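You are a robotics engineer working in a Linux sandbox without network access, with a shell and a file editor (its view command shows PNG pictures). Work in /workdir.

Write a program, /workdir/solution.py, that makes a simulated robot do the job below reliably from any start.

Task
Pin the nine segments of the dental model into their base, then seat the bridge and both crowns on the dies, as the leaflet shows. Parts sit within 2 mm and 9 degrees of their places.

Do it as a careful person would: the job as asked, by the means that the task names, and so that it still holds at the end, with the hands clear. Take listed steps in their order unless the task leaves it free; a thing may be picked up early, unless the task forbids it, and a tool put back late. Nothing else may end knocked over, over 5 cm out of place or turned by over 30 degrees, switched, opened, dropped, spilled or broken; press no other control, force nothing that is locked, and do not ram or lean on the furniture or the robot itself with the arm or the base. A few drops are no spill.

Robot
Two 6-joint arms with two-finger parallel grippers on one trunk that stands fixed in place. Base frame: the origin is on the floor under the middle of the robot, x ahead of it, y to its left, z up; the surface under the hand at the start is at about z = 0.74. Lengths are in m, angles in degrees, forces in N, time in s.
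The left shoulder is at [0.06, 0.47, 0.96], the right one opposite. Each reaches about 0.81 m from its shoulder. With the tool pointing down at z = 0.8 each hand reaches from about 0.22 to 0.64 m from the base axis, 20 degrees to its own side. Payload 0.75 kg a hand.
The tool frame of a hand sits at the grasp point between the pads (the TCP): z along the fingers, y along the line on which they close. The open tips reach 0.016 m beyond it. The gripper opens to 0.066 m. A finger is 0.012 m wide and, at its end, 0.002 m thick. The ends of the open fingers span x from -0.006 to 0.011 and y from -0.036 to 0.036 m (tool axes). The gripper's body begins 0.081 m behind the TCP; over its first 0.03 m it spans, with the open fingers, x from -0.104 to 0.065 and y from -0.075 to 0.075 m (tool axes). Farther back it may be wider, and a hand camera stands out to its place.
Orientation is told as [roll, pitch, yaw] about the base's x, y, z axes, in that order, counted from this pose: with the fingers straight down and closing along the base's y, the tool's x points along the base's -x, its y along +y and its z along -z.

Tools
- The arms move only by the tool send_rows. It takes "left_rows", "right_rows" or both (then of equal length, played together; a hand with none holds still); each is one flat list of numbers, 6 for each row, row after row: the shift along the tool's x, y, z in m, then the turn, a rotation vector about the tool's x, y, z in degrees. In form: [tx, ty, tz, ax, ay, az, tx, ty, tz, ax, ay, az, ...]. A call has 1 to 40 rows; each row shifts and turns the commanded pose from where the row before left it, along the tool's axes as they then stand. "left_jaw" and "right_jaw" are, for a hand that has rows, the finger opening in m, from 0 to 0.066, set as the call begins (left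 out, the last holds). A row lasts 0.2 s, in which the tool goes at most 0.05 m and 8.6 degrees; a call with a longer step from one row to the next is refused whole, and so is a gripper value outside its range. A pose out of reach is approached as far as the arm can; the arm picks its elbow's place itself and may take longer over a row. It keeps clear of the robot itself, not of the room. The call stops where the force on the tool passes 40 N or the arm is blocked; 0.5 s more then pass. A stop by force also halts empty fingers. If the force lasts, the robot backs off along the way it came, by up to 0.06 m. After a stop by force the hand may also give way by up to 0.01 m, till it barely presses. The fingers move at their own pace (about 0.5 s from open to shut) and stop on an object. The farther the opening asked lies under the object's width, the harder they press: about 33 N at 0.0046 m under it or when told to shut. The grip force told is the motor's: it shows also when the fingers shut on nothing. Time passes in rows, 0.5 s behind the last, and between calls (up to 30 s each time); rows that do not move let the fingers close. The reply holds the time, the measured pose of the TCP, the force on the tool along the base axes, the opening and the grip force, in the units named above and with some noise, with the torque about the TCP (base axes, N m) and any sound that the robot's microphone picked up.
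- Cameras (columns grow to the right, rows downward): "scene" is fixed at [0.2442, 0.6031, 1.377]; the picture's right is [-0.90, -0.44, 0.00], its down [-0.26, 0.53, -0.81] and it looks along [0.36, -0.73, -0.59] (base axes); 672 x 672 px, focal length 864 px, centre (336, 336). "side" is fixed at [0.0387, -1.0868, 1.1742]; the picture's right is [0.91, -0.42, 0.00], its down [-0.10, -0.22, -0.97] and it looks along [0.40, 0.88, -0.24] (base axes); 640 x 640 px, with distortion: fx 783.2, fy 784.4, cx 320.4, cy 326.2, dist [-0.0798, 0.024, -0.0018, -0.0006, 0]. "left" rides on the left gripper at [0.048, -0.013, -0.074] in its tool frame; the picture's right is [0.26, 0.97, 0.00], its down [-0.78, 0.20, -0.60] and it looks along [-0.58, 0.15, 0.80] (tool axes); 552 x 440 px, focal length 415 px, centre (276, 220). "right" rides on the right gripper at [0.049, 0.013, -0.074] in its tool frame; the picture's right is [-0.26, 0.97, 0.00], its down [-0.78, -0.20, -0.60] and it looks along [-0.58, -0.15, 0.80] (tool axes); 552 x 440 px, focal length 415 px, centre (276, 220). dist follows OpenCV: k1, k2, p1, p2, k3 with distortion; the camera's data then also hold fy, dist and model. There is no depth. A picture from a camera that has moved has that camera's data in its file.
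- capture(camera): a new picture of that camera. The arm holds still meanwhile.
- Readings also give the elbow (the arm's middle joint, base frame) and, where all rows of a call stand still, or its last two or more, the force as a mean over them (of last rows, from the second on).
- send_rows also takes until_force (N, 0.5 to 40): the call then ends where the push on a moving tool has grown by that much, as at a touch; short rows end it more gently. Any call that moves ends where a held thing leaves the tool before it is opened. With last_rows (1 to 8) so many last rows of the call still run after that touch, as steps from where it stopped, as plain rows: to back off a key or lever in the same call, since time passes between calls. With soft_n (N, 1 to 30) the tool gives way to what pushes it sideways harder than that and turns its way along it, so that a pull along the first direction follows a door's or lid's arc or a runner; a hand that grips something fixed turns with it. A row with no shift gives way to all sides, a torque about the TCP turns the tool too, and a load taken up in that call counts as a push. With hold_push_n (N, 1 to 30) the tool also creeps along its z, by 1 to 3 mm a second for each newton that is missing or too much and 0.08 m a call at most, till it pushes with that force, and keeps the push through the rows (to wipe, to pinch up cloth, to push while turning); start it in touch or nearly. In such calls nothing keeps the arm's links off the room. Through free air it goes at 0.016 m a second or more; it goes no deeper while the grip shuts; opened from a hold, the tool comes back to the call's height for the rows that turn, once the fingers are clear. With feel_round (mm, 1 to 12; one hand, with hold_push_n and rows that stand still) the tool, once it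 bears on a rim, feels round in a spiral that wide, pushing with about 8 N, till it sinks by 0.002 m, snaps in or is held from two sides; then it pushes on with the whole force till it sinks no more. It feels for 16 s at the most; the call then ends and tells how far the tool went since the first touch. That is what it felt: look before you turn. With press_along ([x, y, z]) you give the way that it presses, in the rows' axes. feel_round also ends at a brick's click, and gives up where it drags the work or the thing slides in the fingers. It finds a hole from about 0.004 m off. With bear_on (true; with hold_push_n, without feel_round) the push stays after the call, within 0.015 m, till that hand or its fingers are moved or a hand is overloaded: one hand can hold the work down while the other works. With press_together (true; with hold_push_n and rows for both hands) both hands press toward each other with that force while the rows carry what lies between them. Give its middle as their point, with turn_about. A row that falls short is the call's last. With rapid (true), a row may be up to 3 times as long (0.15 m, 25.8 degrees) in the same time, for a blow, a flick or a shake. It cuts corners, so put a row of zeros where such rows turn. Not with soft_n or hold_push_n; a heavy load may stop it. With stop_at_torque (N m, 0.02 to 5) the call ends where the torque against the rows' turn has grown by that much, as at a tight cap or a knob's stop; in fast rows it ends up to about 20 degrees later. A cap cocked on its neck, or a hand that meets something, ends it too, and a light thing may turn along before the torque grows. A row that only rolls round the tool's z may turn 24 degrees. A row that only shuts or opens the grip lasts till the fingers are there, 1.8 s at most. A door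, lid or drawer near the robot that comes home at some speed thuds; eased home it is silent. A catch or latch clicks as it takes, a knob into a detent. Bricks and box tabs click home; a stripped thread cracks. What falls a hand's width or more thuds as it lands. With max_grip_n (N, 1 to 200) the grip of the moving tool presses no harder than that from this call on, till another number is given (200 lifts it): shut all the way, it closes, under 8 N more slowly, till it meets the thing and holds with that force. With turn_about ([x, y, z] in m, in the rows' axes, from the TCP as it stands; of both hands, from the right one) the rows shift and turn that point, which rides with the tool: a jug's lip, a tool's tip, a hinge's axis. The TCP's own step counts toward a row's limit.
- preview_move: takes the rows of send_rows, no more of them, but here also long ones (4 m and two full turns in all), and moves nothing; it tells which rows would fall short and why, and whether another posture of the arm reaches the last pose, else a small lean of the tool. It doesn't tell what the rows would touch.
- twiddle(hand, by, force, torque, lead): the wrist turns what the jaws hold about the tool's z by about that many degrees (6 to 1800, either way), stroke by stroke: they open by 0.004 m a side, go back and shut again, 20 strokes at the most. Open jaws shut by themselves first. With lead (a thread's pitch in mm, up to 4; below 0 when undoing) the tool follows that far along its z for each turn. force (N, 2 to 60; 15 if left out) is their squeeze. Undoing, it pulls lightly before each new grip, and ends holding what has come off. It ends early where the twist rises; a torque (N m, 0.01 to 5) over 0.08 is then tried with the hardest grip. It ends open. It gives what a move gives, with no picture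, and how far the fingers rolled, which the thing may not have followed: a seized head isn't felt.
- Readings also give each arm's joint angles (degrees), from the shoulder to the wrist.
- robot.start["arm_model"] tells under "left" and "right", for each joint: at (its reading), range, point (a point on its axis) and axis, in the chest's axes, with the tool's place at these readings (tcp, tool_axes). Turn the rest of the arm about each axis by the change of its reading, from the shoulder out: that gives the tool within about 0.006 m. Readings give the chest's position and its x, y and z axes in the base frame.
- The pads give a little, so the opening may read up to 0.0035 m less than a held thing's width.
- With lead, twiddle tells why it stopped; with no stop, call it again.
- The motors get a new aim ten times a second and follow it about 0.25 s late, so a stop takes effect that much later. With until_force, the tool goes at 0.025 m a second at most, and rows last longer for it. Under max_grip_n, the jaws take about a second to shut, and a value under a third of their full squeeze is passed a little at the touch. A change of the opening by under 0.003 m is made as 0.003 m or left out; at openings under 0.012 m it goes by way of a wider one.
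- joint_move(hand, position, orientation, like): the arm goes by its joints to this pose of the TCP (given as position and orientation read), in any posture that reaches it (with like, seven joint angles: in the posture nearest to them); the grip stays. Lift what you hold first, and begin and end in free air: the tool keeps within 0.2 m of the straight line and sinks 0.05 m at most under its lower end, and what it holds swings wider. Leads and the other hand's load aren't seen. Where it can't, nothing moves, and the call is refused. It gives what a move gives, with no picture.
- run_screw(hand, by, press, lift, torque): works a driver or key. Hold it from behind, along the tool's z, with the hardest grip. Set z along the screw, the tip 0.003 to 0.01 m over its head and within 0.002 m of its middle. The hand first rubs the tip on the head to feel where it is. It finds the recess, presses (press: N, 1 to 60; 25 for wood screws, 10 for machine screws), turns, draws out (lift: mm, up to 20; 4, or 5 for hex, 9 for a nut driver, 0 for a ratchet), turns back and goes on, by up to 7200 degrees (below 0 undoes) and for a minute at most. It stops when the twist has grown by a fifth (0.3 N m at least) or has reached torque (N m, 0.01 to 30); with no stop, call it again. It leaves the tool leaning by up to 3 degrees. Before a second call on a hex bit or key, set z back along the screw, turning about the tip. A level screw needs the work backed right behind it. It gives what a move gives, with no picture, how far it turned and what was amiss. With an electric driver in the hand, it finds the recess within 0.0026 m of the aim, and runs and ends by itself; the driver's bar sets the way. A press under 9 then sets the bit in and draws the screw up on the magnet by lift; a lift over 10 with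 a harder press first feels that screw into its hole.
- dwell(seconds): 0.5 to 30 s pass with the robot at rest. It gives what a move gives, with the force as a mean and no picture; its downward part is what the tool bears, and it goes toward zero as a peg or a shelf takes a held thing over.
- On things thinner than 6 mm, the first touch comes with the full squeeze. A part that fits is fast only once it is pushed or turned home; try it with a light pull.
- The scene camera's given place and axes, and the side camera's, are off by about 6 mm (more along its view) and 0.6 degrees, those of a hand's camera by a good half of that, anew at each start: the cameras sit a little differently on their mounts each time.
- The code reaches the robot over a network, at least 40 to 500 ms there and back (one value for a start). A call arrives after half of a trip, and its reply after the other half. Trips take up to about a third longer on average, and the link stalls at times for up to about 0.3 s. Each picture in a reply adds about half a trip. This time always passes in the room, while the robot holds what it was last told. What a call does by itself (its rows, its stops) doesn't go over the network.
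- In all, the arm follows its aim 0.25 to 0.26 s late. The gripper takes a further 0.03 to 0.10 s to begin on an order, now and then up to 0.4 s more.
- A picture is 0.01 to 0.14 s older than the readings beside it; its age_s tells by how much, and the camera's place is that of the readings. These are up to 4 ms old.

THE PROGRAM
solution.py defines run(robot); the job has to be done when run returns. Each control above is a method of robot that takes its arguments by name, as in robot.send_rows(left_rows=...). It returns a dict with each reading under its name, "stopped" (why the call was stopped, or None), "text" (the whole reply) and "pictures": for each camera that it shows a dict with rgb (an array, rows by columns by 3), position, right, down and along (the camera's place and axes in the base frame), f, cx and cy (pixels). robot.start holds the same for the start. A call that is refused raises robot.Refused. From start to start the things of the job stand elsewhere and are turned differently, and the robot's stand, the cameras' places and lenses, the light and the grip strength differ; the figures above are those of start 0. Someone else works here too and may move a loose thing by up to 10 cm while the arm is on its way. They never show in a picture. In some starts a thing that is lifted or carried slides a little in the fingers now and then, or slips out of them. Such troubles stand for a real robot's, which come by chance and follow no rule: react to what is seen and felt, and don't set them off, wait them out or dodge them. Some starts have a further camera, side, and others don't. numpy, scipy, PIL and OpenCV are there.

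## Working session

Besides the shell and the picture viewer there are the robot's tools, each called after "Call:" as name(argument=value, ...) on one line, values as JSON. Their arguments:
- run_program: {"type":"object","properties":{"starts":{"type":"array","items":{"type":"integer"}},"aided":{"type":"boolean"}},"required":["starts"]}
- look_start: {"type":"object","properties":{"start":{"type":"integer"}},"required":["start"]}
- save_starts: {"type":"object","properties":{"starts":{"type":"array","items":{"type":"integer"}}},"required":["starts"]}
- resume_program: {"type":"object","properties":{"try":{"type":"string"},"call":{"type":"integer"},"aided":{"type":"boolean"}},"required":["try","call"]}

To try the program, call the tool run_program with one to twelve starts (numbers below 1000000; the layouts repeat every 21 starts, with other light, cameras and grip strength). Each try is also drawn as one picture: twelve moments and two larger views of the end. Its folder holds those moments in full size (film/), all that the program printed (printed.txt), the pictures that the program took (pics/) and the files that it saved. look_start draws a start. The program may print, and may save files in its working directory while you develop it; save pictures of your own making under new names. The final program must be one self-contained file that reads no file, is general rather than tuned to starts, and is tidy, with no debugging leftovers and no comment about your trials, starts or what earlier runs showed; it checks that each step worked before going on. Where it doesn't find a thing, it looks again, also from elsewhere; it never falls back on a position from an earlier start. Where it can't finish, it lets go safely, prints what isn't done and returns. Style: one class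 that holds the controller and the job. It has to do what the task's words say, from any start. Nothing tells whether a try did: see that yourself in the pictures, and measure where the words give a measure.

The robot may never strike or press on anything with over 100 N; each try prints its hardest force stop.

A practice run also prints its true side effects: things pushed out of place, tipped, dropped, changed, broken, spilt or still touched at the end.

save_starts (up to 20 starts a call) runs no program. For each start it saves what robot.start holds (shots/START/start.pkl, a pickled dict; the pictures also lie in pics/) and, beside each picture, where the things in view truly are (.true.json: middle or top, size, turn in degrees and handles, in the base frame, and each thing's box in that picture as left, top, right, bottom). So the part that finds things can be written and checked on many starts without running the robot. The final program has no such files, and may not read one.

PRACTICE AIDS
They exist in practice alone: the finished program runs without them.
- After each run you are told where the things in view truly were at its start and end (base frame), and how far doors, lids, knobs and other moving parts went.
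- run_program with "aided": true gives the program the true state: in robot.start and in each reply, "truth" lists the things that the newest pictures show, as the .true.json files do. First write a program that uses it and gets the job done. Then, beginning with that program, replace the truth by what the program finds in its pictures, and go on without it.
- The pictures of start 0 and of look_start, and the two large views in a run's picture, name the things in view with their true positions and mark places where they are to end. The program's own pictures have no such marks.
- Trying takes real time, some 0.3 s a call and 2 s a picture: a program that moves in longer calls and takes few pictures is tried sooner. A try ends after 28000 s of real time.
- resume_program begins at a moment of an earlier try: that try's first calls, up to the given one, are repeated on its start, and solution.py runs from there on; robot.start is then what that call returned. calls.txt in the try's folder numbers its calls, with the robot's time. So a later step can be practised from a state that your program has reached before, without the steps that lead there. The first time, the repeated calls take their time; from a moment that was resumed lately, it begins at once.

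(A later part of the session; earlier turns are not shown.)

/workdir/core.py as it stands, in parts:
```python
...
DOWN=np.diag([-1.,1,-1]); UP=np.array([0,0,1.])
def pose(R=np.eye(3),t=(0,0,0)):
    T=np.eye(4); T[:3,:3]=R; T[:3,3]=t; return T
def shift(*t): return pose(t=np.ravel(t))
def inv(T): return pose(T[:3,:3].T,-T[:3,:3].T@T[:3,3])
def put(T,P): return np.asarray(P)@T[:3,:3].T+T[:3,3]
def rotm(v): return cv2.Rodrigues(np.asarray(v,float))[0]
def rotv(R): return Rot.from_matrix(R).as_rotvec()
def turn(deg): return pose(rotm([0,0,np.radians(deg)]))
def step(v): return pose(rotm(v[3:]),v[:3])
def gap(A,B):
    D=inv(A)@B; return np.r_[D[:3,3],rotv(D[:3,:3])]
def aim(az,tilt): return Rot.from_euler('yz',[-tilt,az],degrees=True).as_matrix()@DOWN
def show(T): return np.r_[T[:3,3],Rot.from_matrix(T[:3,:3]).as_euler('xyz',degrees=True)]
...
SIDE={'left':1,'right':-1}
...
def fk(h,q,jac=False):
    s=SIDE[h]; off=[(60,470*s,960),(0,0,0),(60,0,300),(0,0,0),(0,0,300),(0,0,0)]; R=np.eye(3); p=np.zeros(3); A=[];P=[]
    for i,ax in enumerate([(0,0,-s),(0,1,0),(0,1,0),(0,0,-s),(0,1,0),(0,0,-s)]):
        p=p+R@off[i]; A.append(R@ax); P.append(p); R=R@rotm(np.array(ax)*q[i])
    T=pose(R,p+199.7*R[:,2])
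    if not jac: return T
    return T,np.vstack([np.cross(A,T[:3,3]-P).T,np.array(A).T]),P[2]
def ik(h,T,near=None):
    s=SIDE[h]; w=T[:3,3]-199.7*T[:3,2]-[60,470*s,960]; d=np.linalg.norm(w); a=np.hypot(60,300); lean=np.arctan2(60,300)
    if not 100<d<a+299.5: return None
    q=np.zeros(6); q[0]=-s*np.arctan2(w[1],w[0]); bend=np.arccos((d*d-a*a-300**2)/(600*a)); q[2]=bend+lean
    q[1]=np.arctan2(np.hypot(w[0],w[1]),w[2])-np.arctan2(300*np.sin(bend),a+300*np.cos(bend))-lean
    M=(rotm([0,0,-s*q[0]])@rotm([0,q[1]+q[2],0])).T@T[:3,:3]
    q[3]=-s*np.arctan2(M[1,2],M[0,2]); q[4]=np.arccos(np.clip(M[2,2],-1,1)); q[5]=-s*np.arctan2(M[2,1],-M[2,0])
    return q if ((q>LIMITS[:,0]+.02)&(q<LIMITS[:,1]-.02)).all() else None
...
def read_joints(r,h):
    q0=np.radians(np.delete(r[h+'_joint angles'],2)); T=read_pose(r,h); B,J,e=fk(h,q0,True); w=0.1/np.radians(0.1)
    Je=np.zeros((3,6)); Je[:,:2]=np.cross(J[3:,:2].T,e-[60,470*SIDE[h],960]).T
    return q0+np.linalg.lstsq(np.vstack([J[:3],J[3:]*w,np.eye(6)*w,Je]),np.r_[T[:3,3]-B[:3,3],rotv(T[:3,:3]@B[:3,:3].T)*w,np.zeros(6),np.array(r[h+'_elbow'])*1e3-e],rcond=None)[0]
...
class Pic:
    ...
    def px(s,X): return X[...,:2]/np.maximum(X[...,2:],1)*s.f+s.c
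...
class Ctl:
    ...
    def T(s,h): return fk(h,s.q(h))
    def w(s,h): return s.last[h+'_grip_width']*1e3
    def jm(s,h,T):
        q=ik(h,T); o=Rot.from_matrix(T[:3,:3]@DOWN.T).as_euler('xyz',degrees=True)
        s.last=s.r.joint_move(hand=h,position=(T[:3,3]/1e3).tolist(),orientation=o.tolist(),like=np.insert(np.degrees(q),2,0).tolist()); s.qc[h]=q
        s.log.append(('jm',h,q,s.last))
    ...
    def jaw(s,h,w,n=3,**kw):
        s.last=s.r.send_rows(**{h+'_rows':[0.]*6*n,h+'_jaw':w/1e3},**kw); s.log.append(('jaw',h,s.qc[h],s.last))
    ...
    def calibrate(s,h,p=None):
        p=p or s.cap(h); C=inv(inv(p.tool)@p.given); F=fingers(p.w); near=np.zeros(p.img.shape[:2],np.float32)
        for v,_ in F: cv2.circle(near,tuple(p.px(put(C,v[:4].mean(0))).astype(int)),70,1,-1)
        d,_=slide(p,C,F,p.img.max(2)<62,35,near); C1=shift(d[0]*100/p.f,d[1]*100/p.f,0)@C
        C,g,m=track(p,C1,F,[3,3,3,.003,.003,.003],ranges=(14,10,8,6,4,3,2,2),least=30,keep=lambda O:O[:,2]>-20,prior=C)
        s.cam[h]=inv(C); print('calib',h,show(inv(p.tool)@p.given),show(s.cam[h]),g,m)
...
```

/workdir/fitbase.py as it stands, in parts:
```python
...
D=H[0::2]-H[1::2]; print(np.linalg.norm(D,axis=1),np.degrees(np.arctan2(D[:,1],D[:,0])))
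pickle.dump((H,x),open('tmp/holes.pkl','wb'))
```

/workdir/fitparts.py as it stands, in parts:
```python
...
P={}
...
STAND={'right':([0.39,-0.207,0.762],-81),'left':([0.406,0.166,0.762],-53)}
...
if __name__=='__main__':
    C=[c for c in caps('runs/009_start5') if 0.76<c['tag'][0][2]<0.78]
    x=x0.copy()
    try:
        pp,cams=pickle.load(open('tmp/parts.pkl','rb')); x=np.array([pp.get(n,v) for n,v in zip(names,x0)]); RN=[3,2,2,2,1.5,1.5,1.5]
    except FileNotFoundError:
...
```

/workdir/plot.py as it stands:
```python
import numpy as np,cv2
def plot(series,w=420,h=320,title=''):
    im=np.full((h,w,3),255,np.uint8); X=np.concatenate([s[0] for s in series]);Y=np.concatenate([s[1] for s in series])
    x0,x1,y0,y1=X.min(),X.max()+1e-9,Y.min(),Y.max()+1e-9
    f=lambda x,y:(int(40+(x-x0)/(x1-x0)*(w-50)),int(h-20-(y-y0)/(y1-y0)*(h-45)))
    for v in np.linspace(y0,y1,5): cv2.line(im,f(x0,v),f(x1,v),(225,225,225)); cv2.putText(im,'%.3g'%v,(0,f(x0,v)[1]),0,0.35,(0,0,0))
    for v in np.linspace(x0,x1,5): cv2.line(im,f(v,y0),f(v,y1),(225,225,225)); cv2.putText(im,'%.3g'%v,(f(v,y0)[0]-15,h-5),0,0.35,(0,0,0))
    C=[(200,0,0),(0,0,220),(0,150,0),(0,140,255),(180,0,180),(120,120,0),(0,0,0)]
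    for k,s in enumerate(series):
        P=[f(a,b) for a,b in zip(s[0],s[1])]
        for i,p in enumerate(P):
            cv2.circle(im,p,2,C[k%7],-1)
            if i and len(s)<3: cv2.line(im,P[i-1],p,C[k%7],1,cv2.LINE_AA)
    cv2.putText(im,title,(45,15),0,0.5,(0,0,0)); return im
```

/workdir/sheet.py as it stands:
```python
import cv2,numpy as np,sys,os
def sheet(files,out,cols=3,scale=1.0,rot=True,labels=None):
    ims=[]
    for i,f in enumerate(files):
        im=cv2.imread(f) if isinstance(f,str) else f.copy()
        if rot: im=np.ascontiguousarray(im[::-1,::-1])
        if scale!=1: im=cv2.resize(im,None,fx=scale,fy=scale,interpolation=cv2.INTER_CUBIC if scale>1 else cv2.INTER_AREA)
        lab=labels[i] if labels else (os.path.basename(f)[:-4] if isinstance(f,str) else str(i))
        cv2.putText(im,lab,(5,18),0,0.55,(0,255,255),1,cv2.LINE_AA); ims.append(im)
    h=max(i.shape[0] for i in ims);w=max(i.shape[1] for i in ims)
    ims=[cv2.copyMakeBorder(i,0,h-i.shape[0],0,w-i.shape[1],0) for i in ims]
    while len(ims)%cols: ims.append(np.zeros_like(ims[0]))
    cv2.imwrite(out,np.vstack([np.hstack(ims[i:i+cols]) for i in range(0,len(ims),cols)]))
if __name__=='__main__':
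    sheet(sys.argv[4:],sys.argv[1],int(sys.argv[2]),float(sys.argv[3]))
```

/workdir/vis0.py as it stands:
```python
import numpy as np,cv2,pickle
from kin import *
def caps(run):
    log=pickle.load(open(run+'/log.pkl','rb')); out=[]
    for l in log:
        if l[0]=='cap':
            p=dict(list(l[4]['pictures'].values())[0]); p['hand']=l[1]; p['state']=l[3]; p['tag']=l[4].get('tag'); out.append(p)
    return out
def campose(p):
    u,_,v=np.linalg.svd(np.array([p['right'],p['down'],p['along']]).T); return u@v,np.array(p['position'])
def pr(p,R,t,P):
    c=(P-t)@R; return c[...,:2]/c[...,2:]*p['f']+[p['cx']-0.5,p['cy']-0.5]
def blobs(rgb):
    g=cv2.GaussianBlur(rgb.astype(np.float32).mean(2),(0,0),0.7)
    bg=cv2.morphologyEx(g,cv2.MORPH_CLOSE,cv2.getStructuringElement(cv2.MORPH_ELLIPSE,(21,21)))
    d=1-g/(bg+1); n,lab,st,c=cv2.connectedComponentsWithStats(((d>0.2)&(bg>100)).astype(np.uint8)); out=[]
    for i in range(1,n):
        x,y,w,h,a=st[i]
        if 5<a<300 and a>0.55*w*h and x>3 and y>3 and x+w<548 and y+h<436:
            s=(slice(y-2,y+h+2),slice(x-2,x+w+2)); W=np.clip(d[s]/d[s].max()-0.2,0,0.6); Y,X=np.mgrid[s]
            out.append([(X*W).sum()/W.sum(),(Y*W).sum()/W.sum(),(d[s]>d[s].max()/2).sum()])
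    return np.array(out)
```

View /workdir/tmp/a.png

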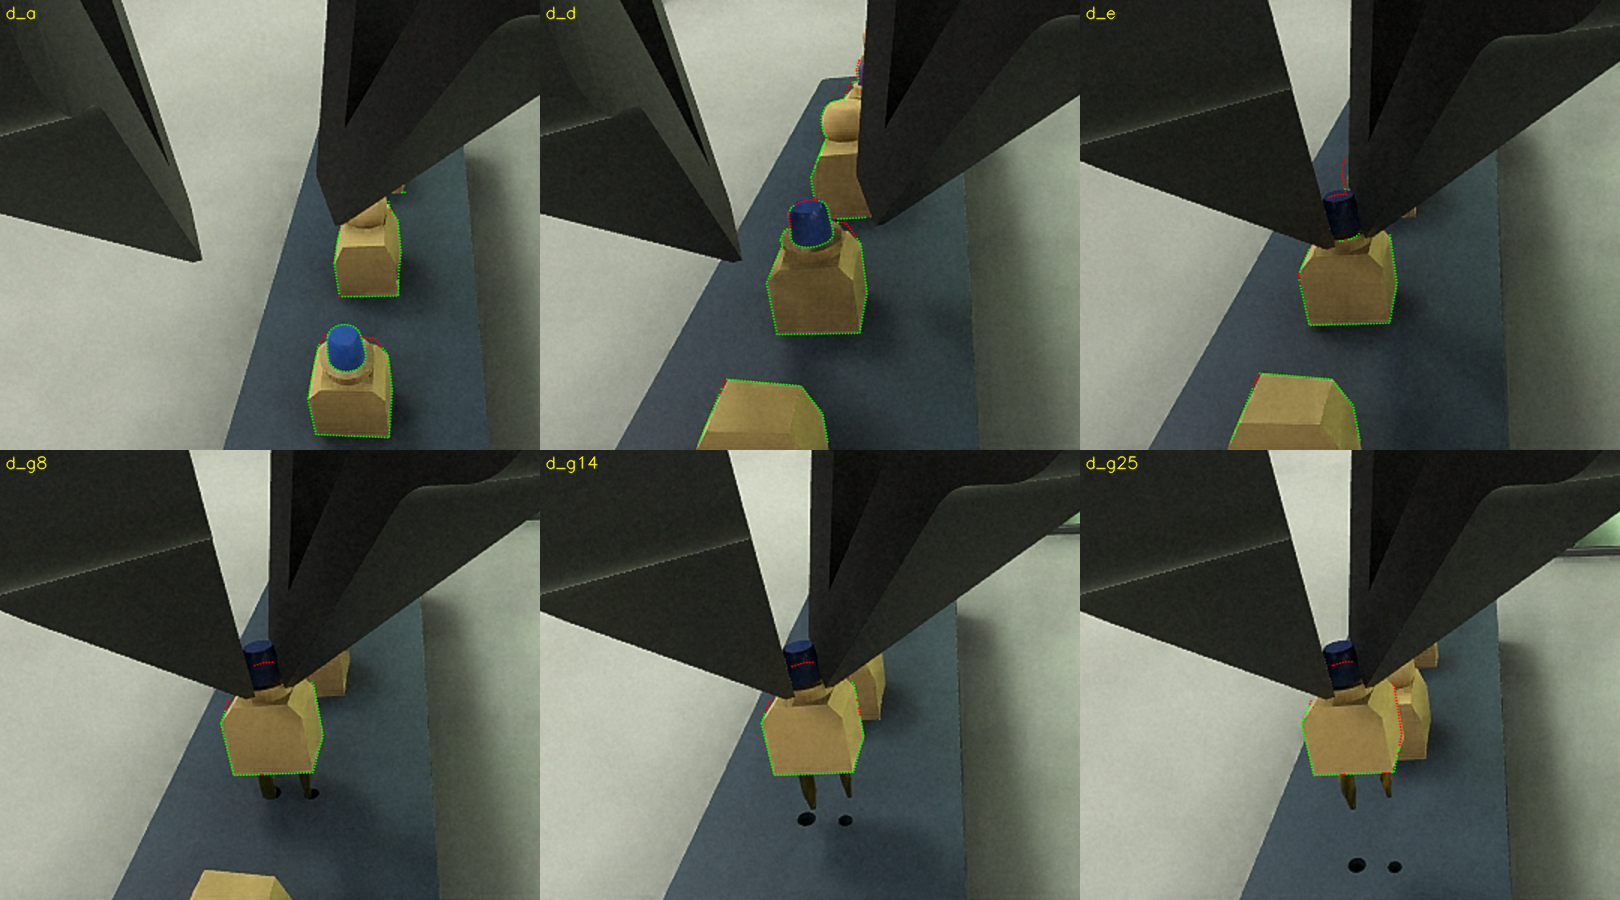

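```bash
cd /workdir; cat > fiterr.py <<'E'
from core import *
from vis0 import caps
from scipy.optimize import least_squares
import fitparts as fp
C=[c for c in caps('runs/009_start5') if 0.76<c['tag'][0][2]<0.78]
cams=pickle.load(open('tmp/parts.pkl','rb'))[1]
class R: start={}
def grav(h,q):
    # gravity moments about each joint for unit masses at elbow-ish, forearm, hand
    T,J,e=fk(h,q,True); A=J[3:].T; s=np.array([60,470*SIDE[h],960.]); w=T[:3,3]-199.7*T[:3,2]; g=np.array([0,0,-1.])
    hand=put(T,[-10,0,-110]); M=[((s+e)/2,0.8,2),((e+w)/2,0.9,3),(hand,1.0,6)]; P=[s,s,e,e,w,w]
    return np.array([sum(m*A[j]@np.cross(c-P[j],g) for c,m,n in M if j<n) for j in range(6)])*9.81e-3
for h in SIDE:
    idx=[i for i,c in enumerate(C) if c['hand']==h]; ctl=Ctl(R); mounts=[]
    for i in idx[:1]:
        p=Pic(C[i]); p.tool=fk(h,read_joints(C[i]['state'],h)); p.w=C[i]['state'][h+'_grip_width']*1e3; ctl.calibrate(h,p)
    o,yaw=fp.STAND[h]; S0=shift(np.array(o)*1e3)@turn(yaw)
    Qs=[read_joints(C[i]['state'],h) for i in idx]; G=[grav(h,q) for q in Qs]
    for mode in range(4):
        def res(x,raw=False):
            S=S0@step(np.r_[x[0],x[1],0,0,0,x[2]]); K=ctl.cam[h]@step(x[3:9]); r=[]
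            for i,q,g in zip(idx,Qs,G):
                d=x[9:15]+(mode>0)*x[15:21]*g+(mode>1)*x[21:27]*np.tanh(g/0.03)
                Tc=fk(h,q+d)@K
                if mode>2: Tc=shift(x[27:30])@Tc
                e=gap(inv(Tc)@S@shift(0,0,10),inv(pose(*cams[i]))@shift(0,0,10)); r.append(np.r_[e[:3],np.degrees(e[3:])])
            if raw: return np.array(r)
            return np.r_[np.ravel(np.array(r)/[.3,.3,.3,.4,.4,.3]),x[:3]/[1,1,.01],x[3:9]/[.5,.5,.5,.003,.003,.003],x[9:15]/.05,x[15:21]/.05,x[21:27]/.02,x[27:30]/3]
        s=least_squares(res,np.zeros(30),loss='soft_l1',x_scale='jac'); x=s.x; r=res(x,True)
        print(h,mode,'mad',1.48*np.median(np.abs(r),0),'\n   S',x[:3],'K',x[3:6],np.degrees(x[6:9]),'off',np.degrees(x[9:15]),'\n   flex',np.degrees(x[15:21]),'play',np.degrees(x[21:27]),x[27:30])
    print(np.array(G).mean(0),np.array(G).std(0))
E
python fiterr.py
```

```text
calib left [ 48.83 -12.76 -74.17 -36.8   -0.09  75.09] [ 49.54 -12.29 -73.05 -36.93  -0.04  75.15] 0.872093023255814 0.09217067807912827
left 0 mad [0.37 0.2  0.26 0.2  0.21 0.09] 
   S [-0.99 -0.39  0.02] K [0.12 0.38 1.28] [-0.05 -0.09 -0.08] off [-2.12 -0.02 -0.31  4.42  1.81 -0.74] 
   flex [0. 0. 0. 0. 0. 0.] play [0. 0. 0. 0. 0. 0.] [0. 0. 0.]
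left 1 mad [0.32 0.18 0.3  0.17 0.19 0.07] 
   S [ 0.49 -0.12  0.02] K [0.15 0.63 0.9 ] [-0.08 -0.08 -0.08] off [-2.11  0.31 -0.57  4.44  1.93 -0.78] 
   flex [ 0.   -0.01 -0.04 -0.56  0.26  0.01] play [0. 0. 0. 0. 0. 0.] [0. 0. 0.]
left 2 mad [0.33 0.15 0.32 0.17 0.19 0.09] 
   S [ 0.52 -0.12  0.02] K [0.14 0.63 0.98] [-0.1  -0.08 -0.08] off [-2.11  0.25 -0.48  4.44  1.95 -0.78] 
   flex [ 0.   -0.   -0.05 -0.59  0.22  0.  ] play [-0.    0.04 -0.08  0.02  0.03  0.02] [0. 0. 0.]
left 3 mad [0.28 0.16 0.32 0.18 0.15 0.12] 
   S [ 0.08 -0.18  0.01] K [0.15 0.98 0.48] [-0.11 -0.08 -0.08] off [-1.87  0.   -0.42  4.44  2.05 -0.78] 
   flex [-0.    0.01 -0.07 -0.77  0.13  0.01] play [ 0.    0.   -0.07  0.03  0.04  0.03] [ 0.9   1.74 -1.9 ]
[ 0.    8.02  3.43  0.01 -0.   -0.  ] [0.   1.13 0.27 0.14 0.16 0.  ]
calib right [ 49.64  13.21 -73.54 -36.68   0.03 104.75] [ 47.33  16.53 -77.09 -36.87   0.16 104.98] 0.8338278931750742 0.05955475941300392
right 0 mad [0.37 0.13 0.26 0.33 0.22 0.1 ] 
   S [-0.67  2.84  0.  ] K [-0.14  0.31  0.39] [-0.17  0.12  0.1 ] off [-1.68 -0.03 -0.17  4.46 -0.16 -0.55] 
   flex [0. 0. 0. 0. 0. 0.] play [0. 0. 0. 0. 0. 0.] [0. 0. 0.]
right 1 mad [0.2  0.13 0.29 0.38 0.3  0.1 ] 
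   S [-0.4   1.01  0.  ] K [-0.11  0.39  0.36] [-0.14  0.12  0.09] off [-1.59 -0.45 -0.26  4.45 -0.23 -0.58] 
   flex [-0.    0.03  0.14  0.28  0.01  0.02] play [0. 0. 0. 0. 0. 0.] [0. 0. 0.]
right 2 mad [0.2  0.17 0.27 0.37 0.3  0.09] 
   S [-0.4   1.03  0.  ] K [-0.11  0.39  0.36] [-0.14  0.12  0.09] off [-1.59 -0.37 -0.26  4.45 -0.24 -0.59] 
   flex [-0.    0.03  0.15  0.14  0.1   0.02] play [-0.   -0.06 -0.04  0.02 -0.02  0.13] [0. 0. 0.]
right 3 mad [0.19 0.18 0.29 0.38 0.21 0.09] 
   S [-0.03  0.12  0.  ] K [-0.13  0.6   0.05] [-0.17  0.12  0.09] off [-1.61 -0.61 -0.24  4.45 -0.15 -0.61] 
   flex [ 0.    0.04  0.15 -0.03  0.06  0.02] play [ 0.   -0.1  -0.04  0.04 -0.01  0.1 ] [-1.07 -0.45 -1.66]
[ 0.    7.52  3.27  0.   -0.03 -0.  ] [0.   1.1  0.24 0.14 0.17 0.  ]
```

```bash
cd /workdir
cat > solution.py <<'E'
import sys; sys.path.insert(0,'/workdir')
from core import *
def run(robot):
    c=Ctl(robot); h='right'; out={}
    c.jm('left',pose(aim(0,0),[300,250,950])); T0=pose(aim(45,33),[530,-20,880]); c.jm(h,T0)
    def rec(name): out.setdefault(name,[]).append((c.last['t'],c.qc[h].copy(),c.q(h),c.last[h+'_wrist_force']))
    def rows(d,n,hold=0):
        T=fk(h,c.qc[h]); v=T[:3,:3].T@d; c.last=robot.send_rows(right_rows=np.r_[v/1e3,0,0,0].tolist()*n+[0.]*6*hold); c.qc[h]=ik(h,shift(np.array(d)*n)@T)
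    def dwell(t): c.last=robot.dwell(seconds=t)
    rec('creep')
    for t in [.5]*4+[1]*4+[3]*4+[10]*3: dwell(t); rec('creep')
    for name,d in (('q05',.05),('q08',.08)):
        rec(name)
        for i in range(8): rows([0,0,-d if name=='q05' else d],40); rec(name)
    rows([0,0,4],5); rec('creep2')
    for t in [.5]*4+[1]*4+[3]*4+[10]*2: dwell(t); rec('creep2')
    for name,d,n,hold in (('s1',-1,1,0),('s1u',1,1,0),('s5',-.2,5,0),('s5u',.2,5,0),('s1h',-1,1,5),('s1hu',1,1,5)):
        rows([0,0,np.sign(d)*4],5); rec(name)
        for i in range(24): rows([0,0,d],n,hold); rec(name)
    pickle.dump(out,open('out.pkl','wb'))
E
```

```text
(no output)
```

Call:
run_program(starts=[0], aided=true)

```text
start 0: the program ran to its end; ended at 455 s after 198 calls; force stops 0; side effects: none; picture: runs/012_start0/film.png
truly, at the start (base frame, m): front teeth segment middle [0.59, 0.203, 0.768], turned -57.0 degrees; canine segment middle [0.613, 0.162, 0.768], turned -57.0 degrees; premolar segment middle [0.5, -0.177, 0.768], turned -85.0 degrees; blue die middle [0.51, -0.286, 0.767], turned -85.0 degrees; green die middle [0.632, 0.133, 0.767], turned -57.0 degrees; purple die middle [0.503, -0.212, 0.767], turned -85.0 degrees; bare ridge segment middle [0.513, -0.319, 0.763], turned -85.0 degrees; red die middle [0.561, 0.242, 0.767], turned -57.0 degrees; back molar segment middle [0.507, -0.248, 0.767], turned -85.0 degrees; gold crown middle [0.598, -0.21, 0.75], turned -87.0 degrees; white crown middle [0.603, -0.3, 0.75], turned -87.0 degrees; silver bridge middle [0.601, -0.255, 0.75], turned 3.0 degrees; die stand middle [0.507, -0.248, 0.751], turned -85.0 degrees; die stand middle [0.596, 0.187, 0.751], turned -57.0 degrees; mixing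 tile middle [0.6, -0.255, 0.743], turned -87.0 degrees
truly, at the end (base frame, m): front teeth segment middle [0.59, 0.203, 0.768], turned -57.0 degrees; canine segment middle [0.613, 0.162, 0.768], turned -57.0 degrees; premolar segment middle [0.5, -0.177, 0.768], turned -85.0 degrees; blue die middle [0.51, -0.286, 0.767], turned -85.0 degrees; green die middle [0.632, 0.133, 0.767], turned -57.0 degrees; purple die middle [0.503, -0.212, 0.767], turned -85.0 degrees; bare ridge segment middle [0.513, -0.319, 0.763], turned -85.0 degrees; red die middle [0.561, 0.242, 0.767], turned -57.0 degrees; back molar segment middle [0.507, -0.248, 0.767], turned -85.0 degrees; gold crown middle [0.598, -0.21, 0.75], turned -87.0 degrees; white crown middle [0.603, -0.3, 0.75], turned -87.0 degrees; silver bridge middle [0.601, -0.255, 0.75], turned 3.0 degrees; die stand middle [0.507, -0.248, 0.751], turned -85.0 degrees; die stand middle [0.596, 0.187, 0.751], turned -57.0 degrees; mixing tile middle [0.6, -0.255, 0.743], turned -87.0 degrees; leaflet middle [0.827, 0.007, 0.873], turned -89.0 degrees
```

```bash
cd /workdir; cat > an2.py <<'E'
from core import *
from plot import plot
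from sheet import sheet
import sys,glob
out=pickle.load(open(sorted(glob.glob('runs/*/out.pkl'))[-1],'rb')); ims=[]
for k,L in out.items():
    t=np.array([l[0] for l in L]); qc=np.degrees([l[1] for l in L]); q=np.degrees([l[2] for l in L]); P=np.array([fk('right',l[2])[:3,3]-fk('right',l[1])[:3,3] for l in L])
    im=plot([(t-t[0],(qc-q)[:,j]) for j in range(6)],w=400,h=260,title=k+' qc-q'); ims.append(im)
    ims.append(plot([(t-t[0],P[:,j]-P[-1,j]) for j in range(3)],w=400,h=260,title=k+' xyz err'))
sheet(ims,'tmp/a.png',4,1,rot=False,labels=['']*40)
E
sed -i 's/if i and len(s)<3/if i/' plot.py; python an2.py
```

```text
(no output)
```

View /workdir/tmp/a.png

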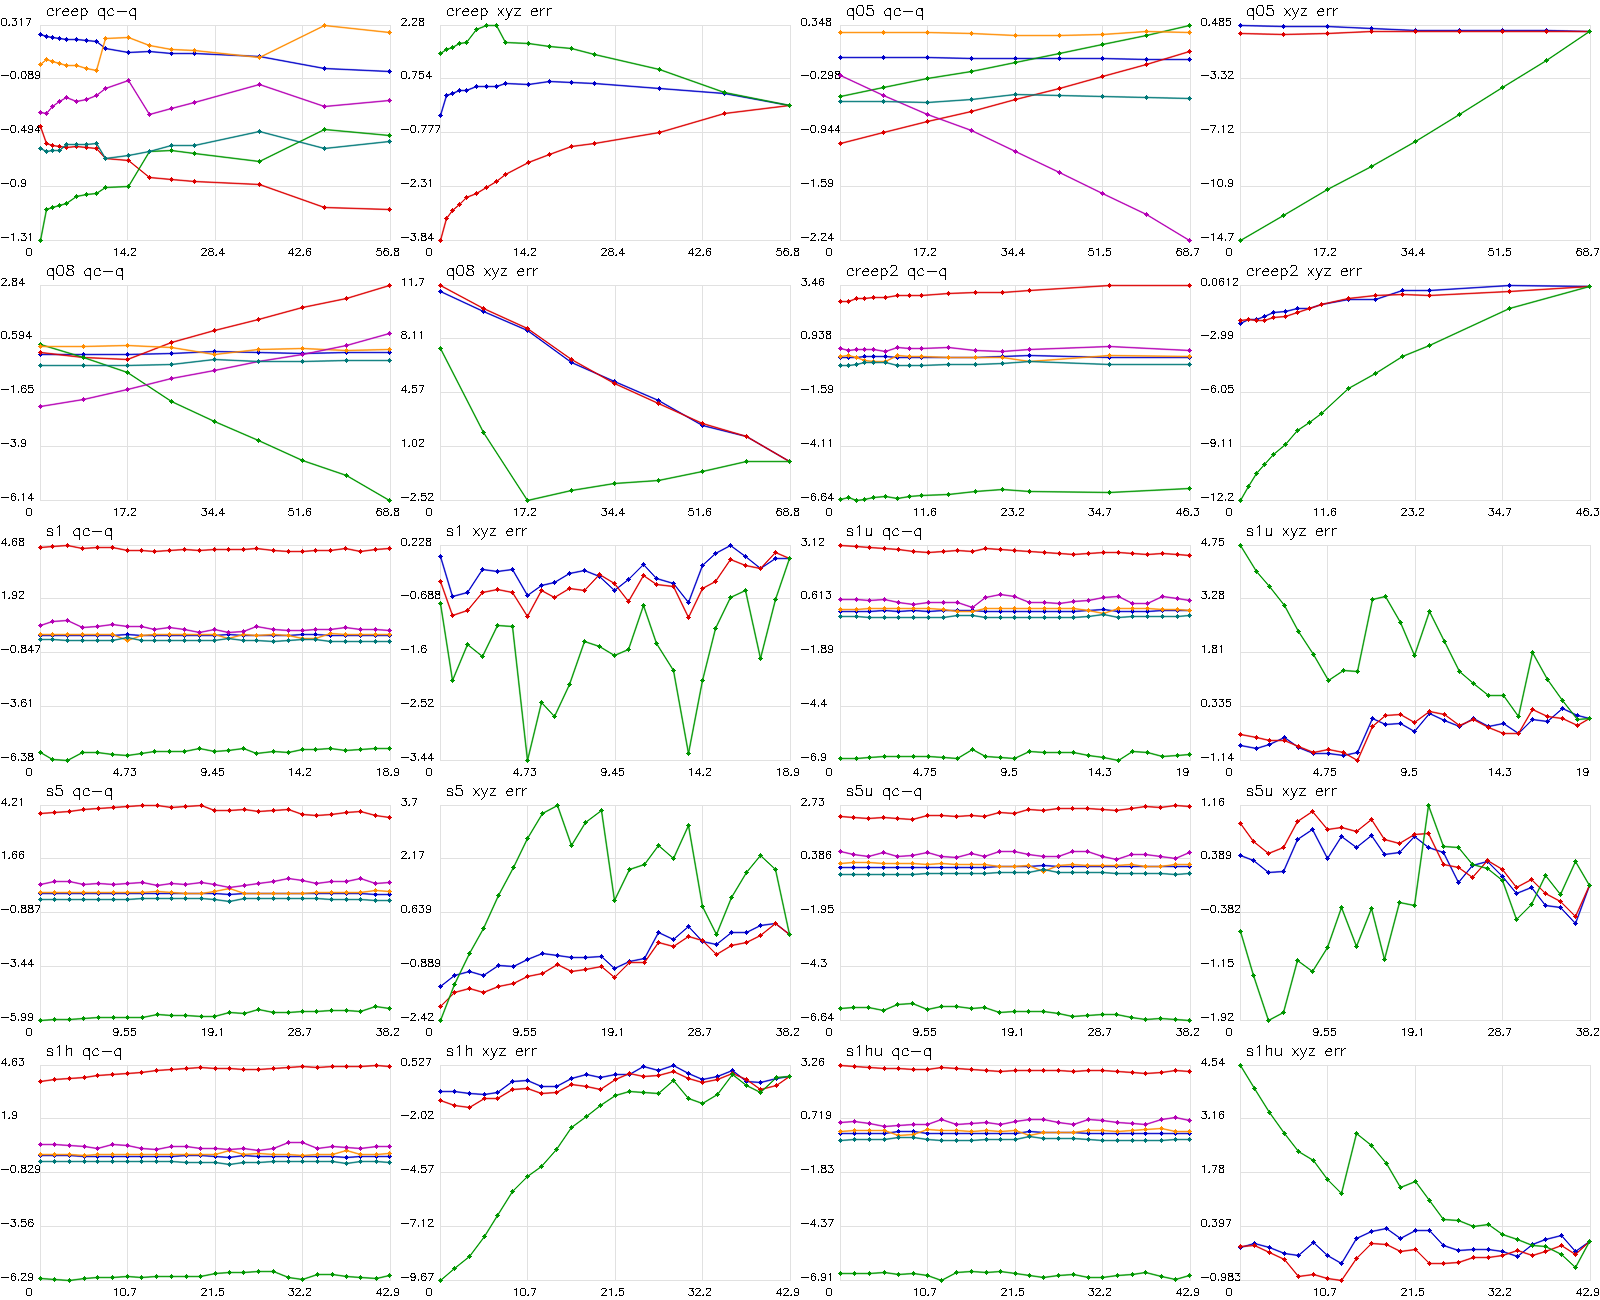

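```bash
cd /workdir; cat > solution.py <<'E'
import sys; sys.path.insert(0,'/workdir')
from core import *
def run(robot):
    c=Ctl(robot); h='right'; out={}
    c.jm('left',pose(aim(0,0),[300,250,950])); T0=pose(aim(45,30),[560,-5,880]); c.jm(h,T0)
    def rows(v,n=1,hold=0): c.last=robot.send_rows(right_rows=[float(a) for a in v]*n+[0.]*6*hold)
    rows([0,0,0,0,0,2],2,3)
    for a in (0.04,0.06,0.14,0.016,0.004):
        q=c.q(h)
        for i in range(3): rows([0,0,0,0,0,a],40)
        print(a,np.degrees(c.q(h)-q)/120*100)
    c.jm(h,T0); c.jaw(h,50); c.calibrate(h); c.jaw(h,66)
    def rec(name):
        p=robot.capture(camera=h)['pictures'][h]; out.setdefault(name,[]).append((c.last,p))
    rows([.0022,0,.0034,0,0,0],4)
    for i in range(16): rows([.0005,0,.0008,0,0,0],1,2); rec('down')
    for i in range(8): c.last=robot.dwell(seconds=2); rec('dwell')
    rows([0,.004,0,0,0,0],3)
    for i in range(14): rows([0,.0005,0,0,0,0],1,2); rec('side')
    rows([-.0033,0,.0022,0,0,0],3)
    for i in range(14): rows([-.0005,0,.0003,0,0,0],1,2); rec('fwd')
    pickle.dump((out,c.cam),open('out.pkl','wb'))
E
```

```text
(no output)
```

Call:
run_program(starts=[0], aided=true)

```text
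start 0: the program ran to its end; ended at 223 s after 129 calls; force stops 0; side effects: none; picture: runs/013_start0/film.png
truly, at the start (base frame, m): front teeth segment middle [0.59, 0.203, 0.768], turned -57.0 degrees; canine segment middle [0.613, 0.162, 0.768], turned -57.0 degrees; premolar segment middle [0.5, -0.177, 0.768], turned -85.0 degrees; blue die middle [0.51, -0.286, 0.767], turned -85.0 degrees; green die middle [0.632, 0.133, 0.767], turned -57.0 degrees; purple die middle [0.503, -0.212, 0.767], turned -85.0 degrees; bare ridge segment middle [0.513, -0.319, 0.763], turned -85.0 degrees; red die middle [0.561, 0.242, 0.767], turned -57.0 degrees; back molar segment middle [0.507, -0.248, 0.767], turned -85.0 degrees; gold crown middle [0.598, -0.21, 0.75], turned -87.0 degrees; white crown middle [0.603, -0.3, 0.75], turned -87.0 degrees; silver bridge middle [0.601, -0.255, 0.75], turned 3.0 degrees; die stand middle [0.507, -0.248, 0.751], turned -85.0 degrees; die stand middle [0.596, 0.187, 0.751], turned -57.0 degrees; mixing tile middle [0.6, -0.255, 0.743], turned -87.0 degrees
truly, at the end (base frame, m): front teeth segment middle [0.59, 0.203, 0.768], turned -57.0 degrees; canine segment middle [0.613, 0.162, 0.768], turned -57.0 degrees; premolar segment middle [0.5, -0.177, 0.768], turned -85.0 degrees; blue die middle [0.51, -0.286, 0.767], turned -85.0 degrees; green die middle [0.632, 0.133, 0.767], turned -57.0 degrees; purple die middle [0.503, -0.212, 0.767], turned -85.0 degrees; bare ridge segment middle [0.513, -0.319, 0.763], turned -85.0 degrees; red die middle [0.561, 0.242, 0.767], turned -57.0 degrees; back molar segment middle [0.507, -0.248, 0.767], turned -85.0 degrees; gold crown middle [0.598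, -0.21, 0.75], turned -87.0 degrees; white crown middle [0.603, -0.3, 0.75], turned -87.0 degrees; silver bridge middle [0.601, -0.255, 0.75], turned 3.0 degrees; die stand middle [0.596, 0.187, 0.751], turned -57.0 degrees; leaflet middle [0.827, 0.007, 0.873], turned -89.0 degrees; die stand middle [0.507, -0.248, 0.751], turned -85.0 degrees; mixing tile middle [0.6, -0.255, 0.743], turned -87.0 degrees
0.04 [ 0.23  0.    0.02 -0.1   0.24  4.13]
0.06 [ 0.03  0.15 -0.19  0.05 -0.04  5.59]
0.14 [ 0.07  0.05  0.3  -0.29 -0.39 14.67]
0.016 [-0.08 -0.06 -0.02  0.4   0.16  1.59]
0.004 [-0.01 -0.01  0.1  -0.02  0.    0.06]
calib right [ 48.4   13.25 -73.65 -36.64  -0.2  104.84] [ 50.12  12.52 -74.54 -36.54  -0.13 105.19] 0.7533875338753387 0.10930371284484863
```

```bash
cd /workdir; cat > an3.py <<'E'
from core import *
from vis0 import blobs
from plot import plot
from sheet import sheet
out,cam=pickle.load(open('runs/013_start0/out.pkl','rb')); h='right'
H=pickle.load(open('tmp/holes.pkl','rb'))[0]; H=(H-H.mean(0))/1.011; H=np.c_[H,np.zeros(18)]
def pnp(p,T):
    B=blobs(p.rgb)[:,:2]
    for r in (12,6,3,2,2):
        uv=p.px(put(T,H)); D=np.linalg.norm(uv[:,None]-B,axis=2); j=D.argmin(1); ok=D.min(1)<r
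        _,rv,tv=cv2.solvePnP(H[ok],B[j[ok]],np.array([[p.f,0,p.c[0]],[0,p.f,p.c[1]],[0,0,1]]),None,rotv(T[:3,:3]),T[:3,3].copy(),True); T=pose(rotm(rv),tv.ravel())
    return T,ok.sum(),np.sqrt((D.min(1)[ok]**2).mean())
def first(p,T):
    B=blobs(p.rgb)[:,:2]; uv=p.px(put(T,H)); best=(0,)
    for roll in np.radians(np.arange(-8,9,2)):
      for sc in (.9,1,1.1):
        T1=T@pose(rotm([0,0,roll])); T1[:3,3]*=sc; uv=p.px(put(T1,H))
        for d in (B[:,None]-uv).reshape(-1,2):
            n=np.exp(-np.linalg.norm((uv+d)[:,None]-B,axis=2).min(1)**2/30).sum()
            if n>best[0]: best=(n,pose(rotm([-d[1]/p.f,d[0]/p.f,0]))@T1)
    return best[1]
T=None; ims=[]; prev=None
for k,L in out.items():
    V=[];Rd=[];G=[];N=[]
    for r,p in L:
        p=Pic(p); Tr=fk(h,read_joints(r,h)); C=Tr@cam[h]
        if T is None: T=first(p,inv(C)@shift(535,-20,785)); T,_,_=pnp(p,T); W=C@T; K=inv(Tr)@p.given
        else: T=inv(C)@prev@T
        T,n,e=pnp(p,T); prev=C; Tv=W@inv(T)@inv(cam[h]); V.append(show(Tv@shift(3,0,30)@pose(DOWN))); Rd.append(show(Tr@shift(3,0,30)@pose(DOWN))); G.append(show(p.given@inv(K)@shift(3,0,30)@pose(DOWN))); N.append((n,round(e,2)))
    V,Rd,G=map(np.array,(V,Rd,G)); print(k,N[0],N[-1],'\n dV',np.diff(V,axis=0).mean(0),np.diff(V,axis=0).std(0),'\n dR',np.diff(Rd,axis=0).mean(0),np.diff(Rd,axis=0).std(0),'\n d(V-R)',np.diff(V-Rd,axis=0).std(0),'d(G-R)',np.diff(G-Rd,axis=0).std(0))
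    t=np.arange(len(V))
    for j in (0,1,2,4): ims.append(plot([(t,X[:,j]-V[0,j]) for X in (V,Rd,G)],w=400,h=260,title=f'{k} {j} blue=vision red=read green=given'))
sheet(ims,'tmp/a.png',4,1,rot=False,labels=['']*40)
E
python an3.py
```

```text
Traceback (most recent call last):
  File "/workdir/an3.py", line 27, in <module>
    if T is None: T=first(p,inv(C)@shift(535,-20,785)); T,_,_=pnp(p,T); W=C@T; K=inv(Tr)@p.given
                                                              ~~~^^^^^
  File "/workdir/an3.py", line 11, in pnp
    _,rv,tv=cv2.solvePnP(H[ok],B[j[ok]],np.array([[p.f,0,p.c[0]],[0,p.f,p.c[1]],[0,0,1]]),None,rotv(T[:3,:3]),T[:3,3].copy(),True); T=pose(rotm(rv),tv.ravel())
            ~~~~~~~~~~~~^^^^^^^^^^^^^^^^^^^^^^^^^^^^^^^^^^^^^^^^^^^^^^^^^^^^^^^^^^^^^^^^^^^^^^^^^^^^^^^^^^^^^^^^^^^^^^^^^^^^^^^^^^
cv2.error: OpenCV(4.12.0) /io/opencv/modules/calib3d/src/solvepnp.cpp:835: error: (-215:Assertion failed) ( (npoints >= 4) || (npoints == 3 && flags == SOLVEPNP_ITERATIVE && useExtrinsicGuess) || (npoints >= 3 && flags == SOLVEPNP_SQPNP) ) && npoints == std::max(ipoints.checkVector(2, CV_32F), ipoints.checkVector(2, CV_64F)) in function 'solvePnPGeneric'
```

View /workdir/tmp/a.png

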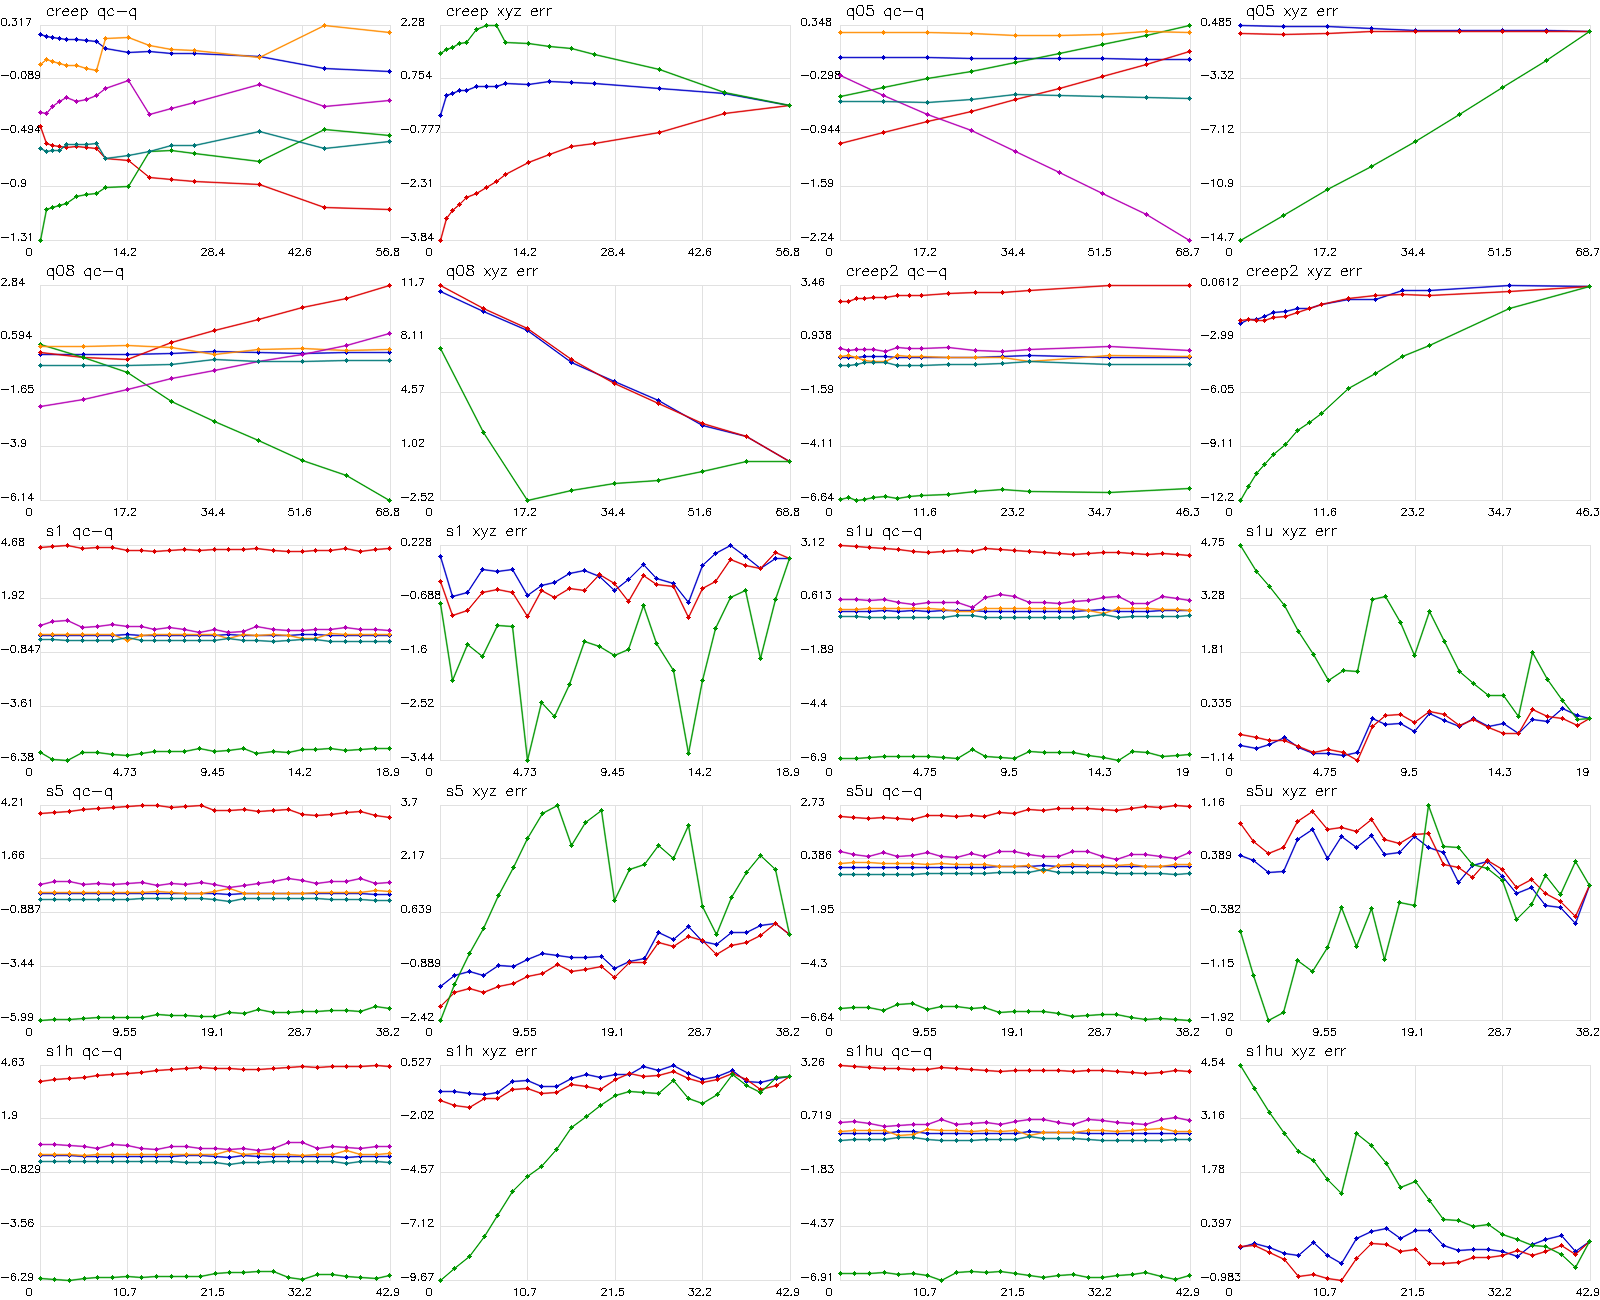

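```bash
cd /workdir; F=($(ls runs/013_start0/pics/*.png | grep -v 000_)); python sheet.py tmp/a.png 3 0.8 ${F[1]} ${F[16]} ${F[52]}
```

```text
(no output)
```

View /workdir/tmp/a.png

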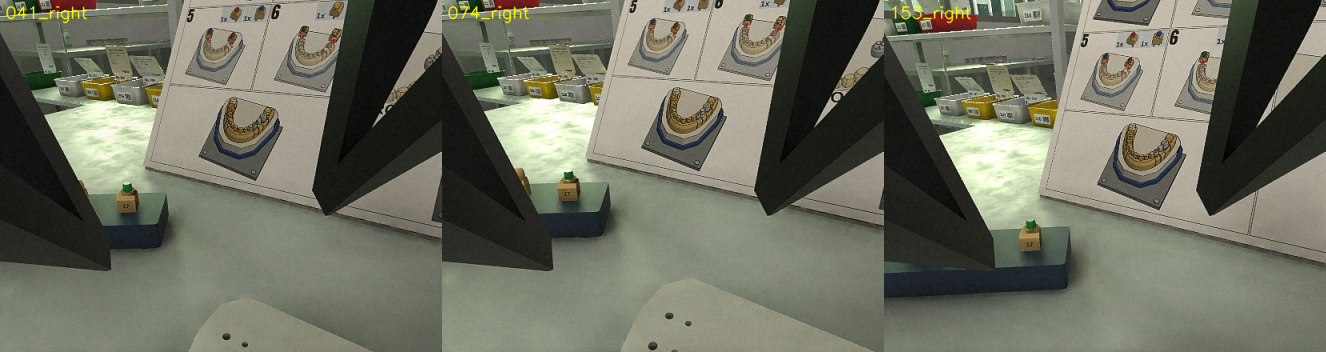

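```bash
cd /workdir; python - <<'E'
s=open('solution.py').read()
s=s.replace("T0=pose(aim(45,30),[560,-5,880]); c.jm(h,T0)","T0=pose(aim(45,17),[505,-50,862]); c.jm(h,pose(aim(0,0),[300,-150,900])); c.jaw(h,40); c.calibrate(h); c.jaw(h,66)")
a=s.index("    rows([0,0,0,0,0,2],2,3)"); b=s.index("    def rec")
s=s[:a]+"    c.jm(h,T0)\n"+s[b:]
s=s.replace("[.0022,0,.0034,0,0,0],4","[.0012,0,.0038,0,0,0],3").replace("[.0005,0,.0008,0,0,0]","[.0003,0,.0009,0,0,0]").replace("[-.0033,0,.0022,0,0,0],3","[.0038,0,-.0012,0,0,0],3").replace("[-.0005,0,.0003,0,0,0]","[.0006,0,-.0002,0,0,0]")
open('solution.py','w').write(s)
E
sed -i 's/013_start0/014_start0/' an3.py
```

```text
(no output)
```

Call:
run_program(starts=[0], aided=true)

```text
start 0: the program ran to its end; ended at 91 s after 113 calls; force stops 0; side effects: none; picture: runs/014_start0/film.png
truly, at the start (base frame, m): front teeth segment middle [0.59, 0.203, 0.768], turned -57.0 degrees; canine segment middle [0.613, 0.162, 0.768], turned -57.0 degrees; premolar segment middle [0.5, -0.177, 0.768], turned -85.0 degrees; blue die middle [0.51, -0.286, 0.767], turned -85.0 degrees; green die middle [0.632, 0.133, 0.767], turned -57.0 degrees; purple die middle [0.503, -0.212, 0.767], turned -85.0 degrees; bare ridge segment middle [0.513, -0.319, 0.763], turned -85.0 degrees; red die middle [0.561, 0.242, 0.767], turned -57.0 degrees; back molar segment middle [0.507, -0.248, 0.767], turned -85.0 degrees; gold crown middle [0.598, -0.21, 0.75], turned -87.0 degrees; white crown middle [0.603, -0.3, 0.75], turned -87.0 degrees; silver bridge middle [0.601, -0.255, 0.75], turned 3.0 degrees; die stand middle [0.507, -0.248, 0.751], turned -85.0 degrees; die stand middle [0.596, 0.187, 0.751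], turned -57.0 degrees; mixing tile middle [0.6, -0.255, 0.743], turned -87.0 degrees
truly, at the end (base frame, m): front teeth segment middle [0.59, 0.203, 0.768], turned -57.0 degrees; canine segment middle [0.613, 0.162, 0.768], turned -57.0 degrees; premolar segment middle [0.5, -0.177, 0.768], turned -85.0 degrees; blue die middle [0.51, -0.286, 0.767], turned -85.0 degrees; green die middle [0.632, 0.133, 0.767], turned -57.0 degrees; purple die middle [0.503, -0.212, 0.767], turned -85.0 degrees; bare ridge segment middle [0.513, -0.319, 0.763], turned -85.0 degrees; red die middle [0.561, 0.242, 0.767], turned -57.0 degrees; back molar segment middle [0.507, -0.248, 0.767], turned -85.0 degrees; gold crown middle [0.598, -0.21, 0.75], turned -87.0 degrees; white crown middle [0.603, -0.3, 0.75], turned -87.0 degrees; silver bridge middle [0.601, -0.255, 0.75], turned 3.0 degrees; die stand middle [0.507, -0.248, 0.751], turned -85.0 degrees; mixing tile middle [0.6, -0.255, 0.743], turned -87.0 degrees; die stand middle [0.596, 0.187, 0.751], turned -57.0 degrees; leaflet middle [0.827, 0.007, 0.873], turned -89.0 degrees
calib right [ 48.32  13.98 -73.38 -36.74  -0.18 104.88] [ 50.31  12.64 -74.85 -36.58  -0.16 105.22] 0.9492957746478873 0.11522887647151947
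```

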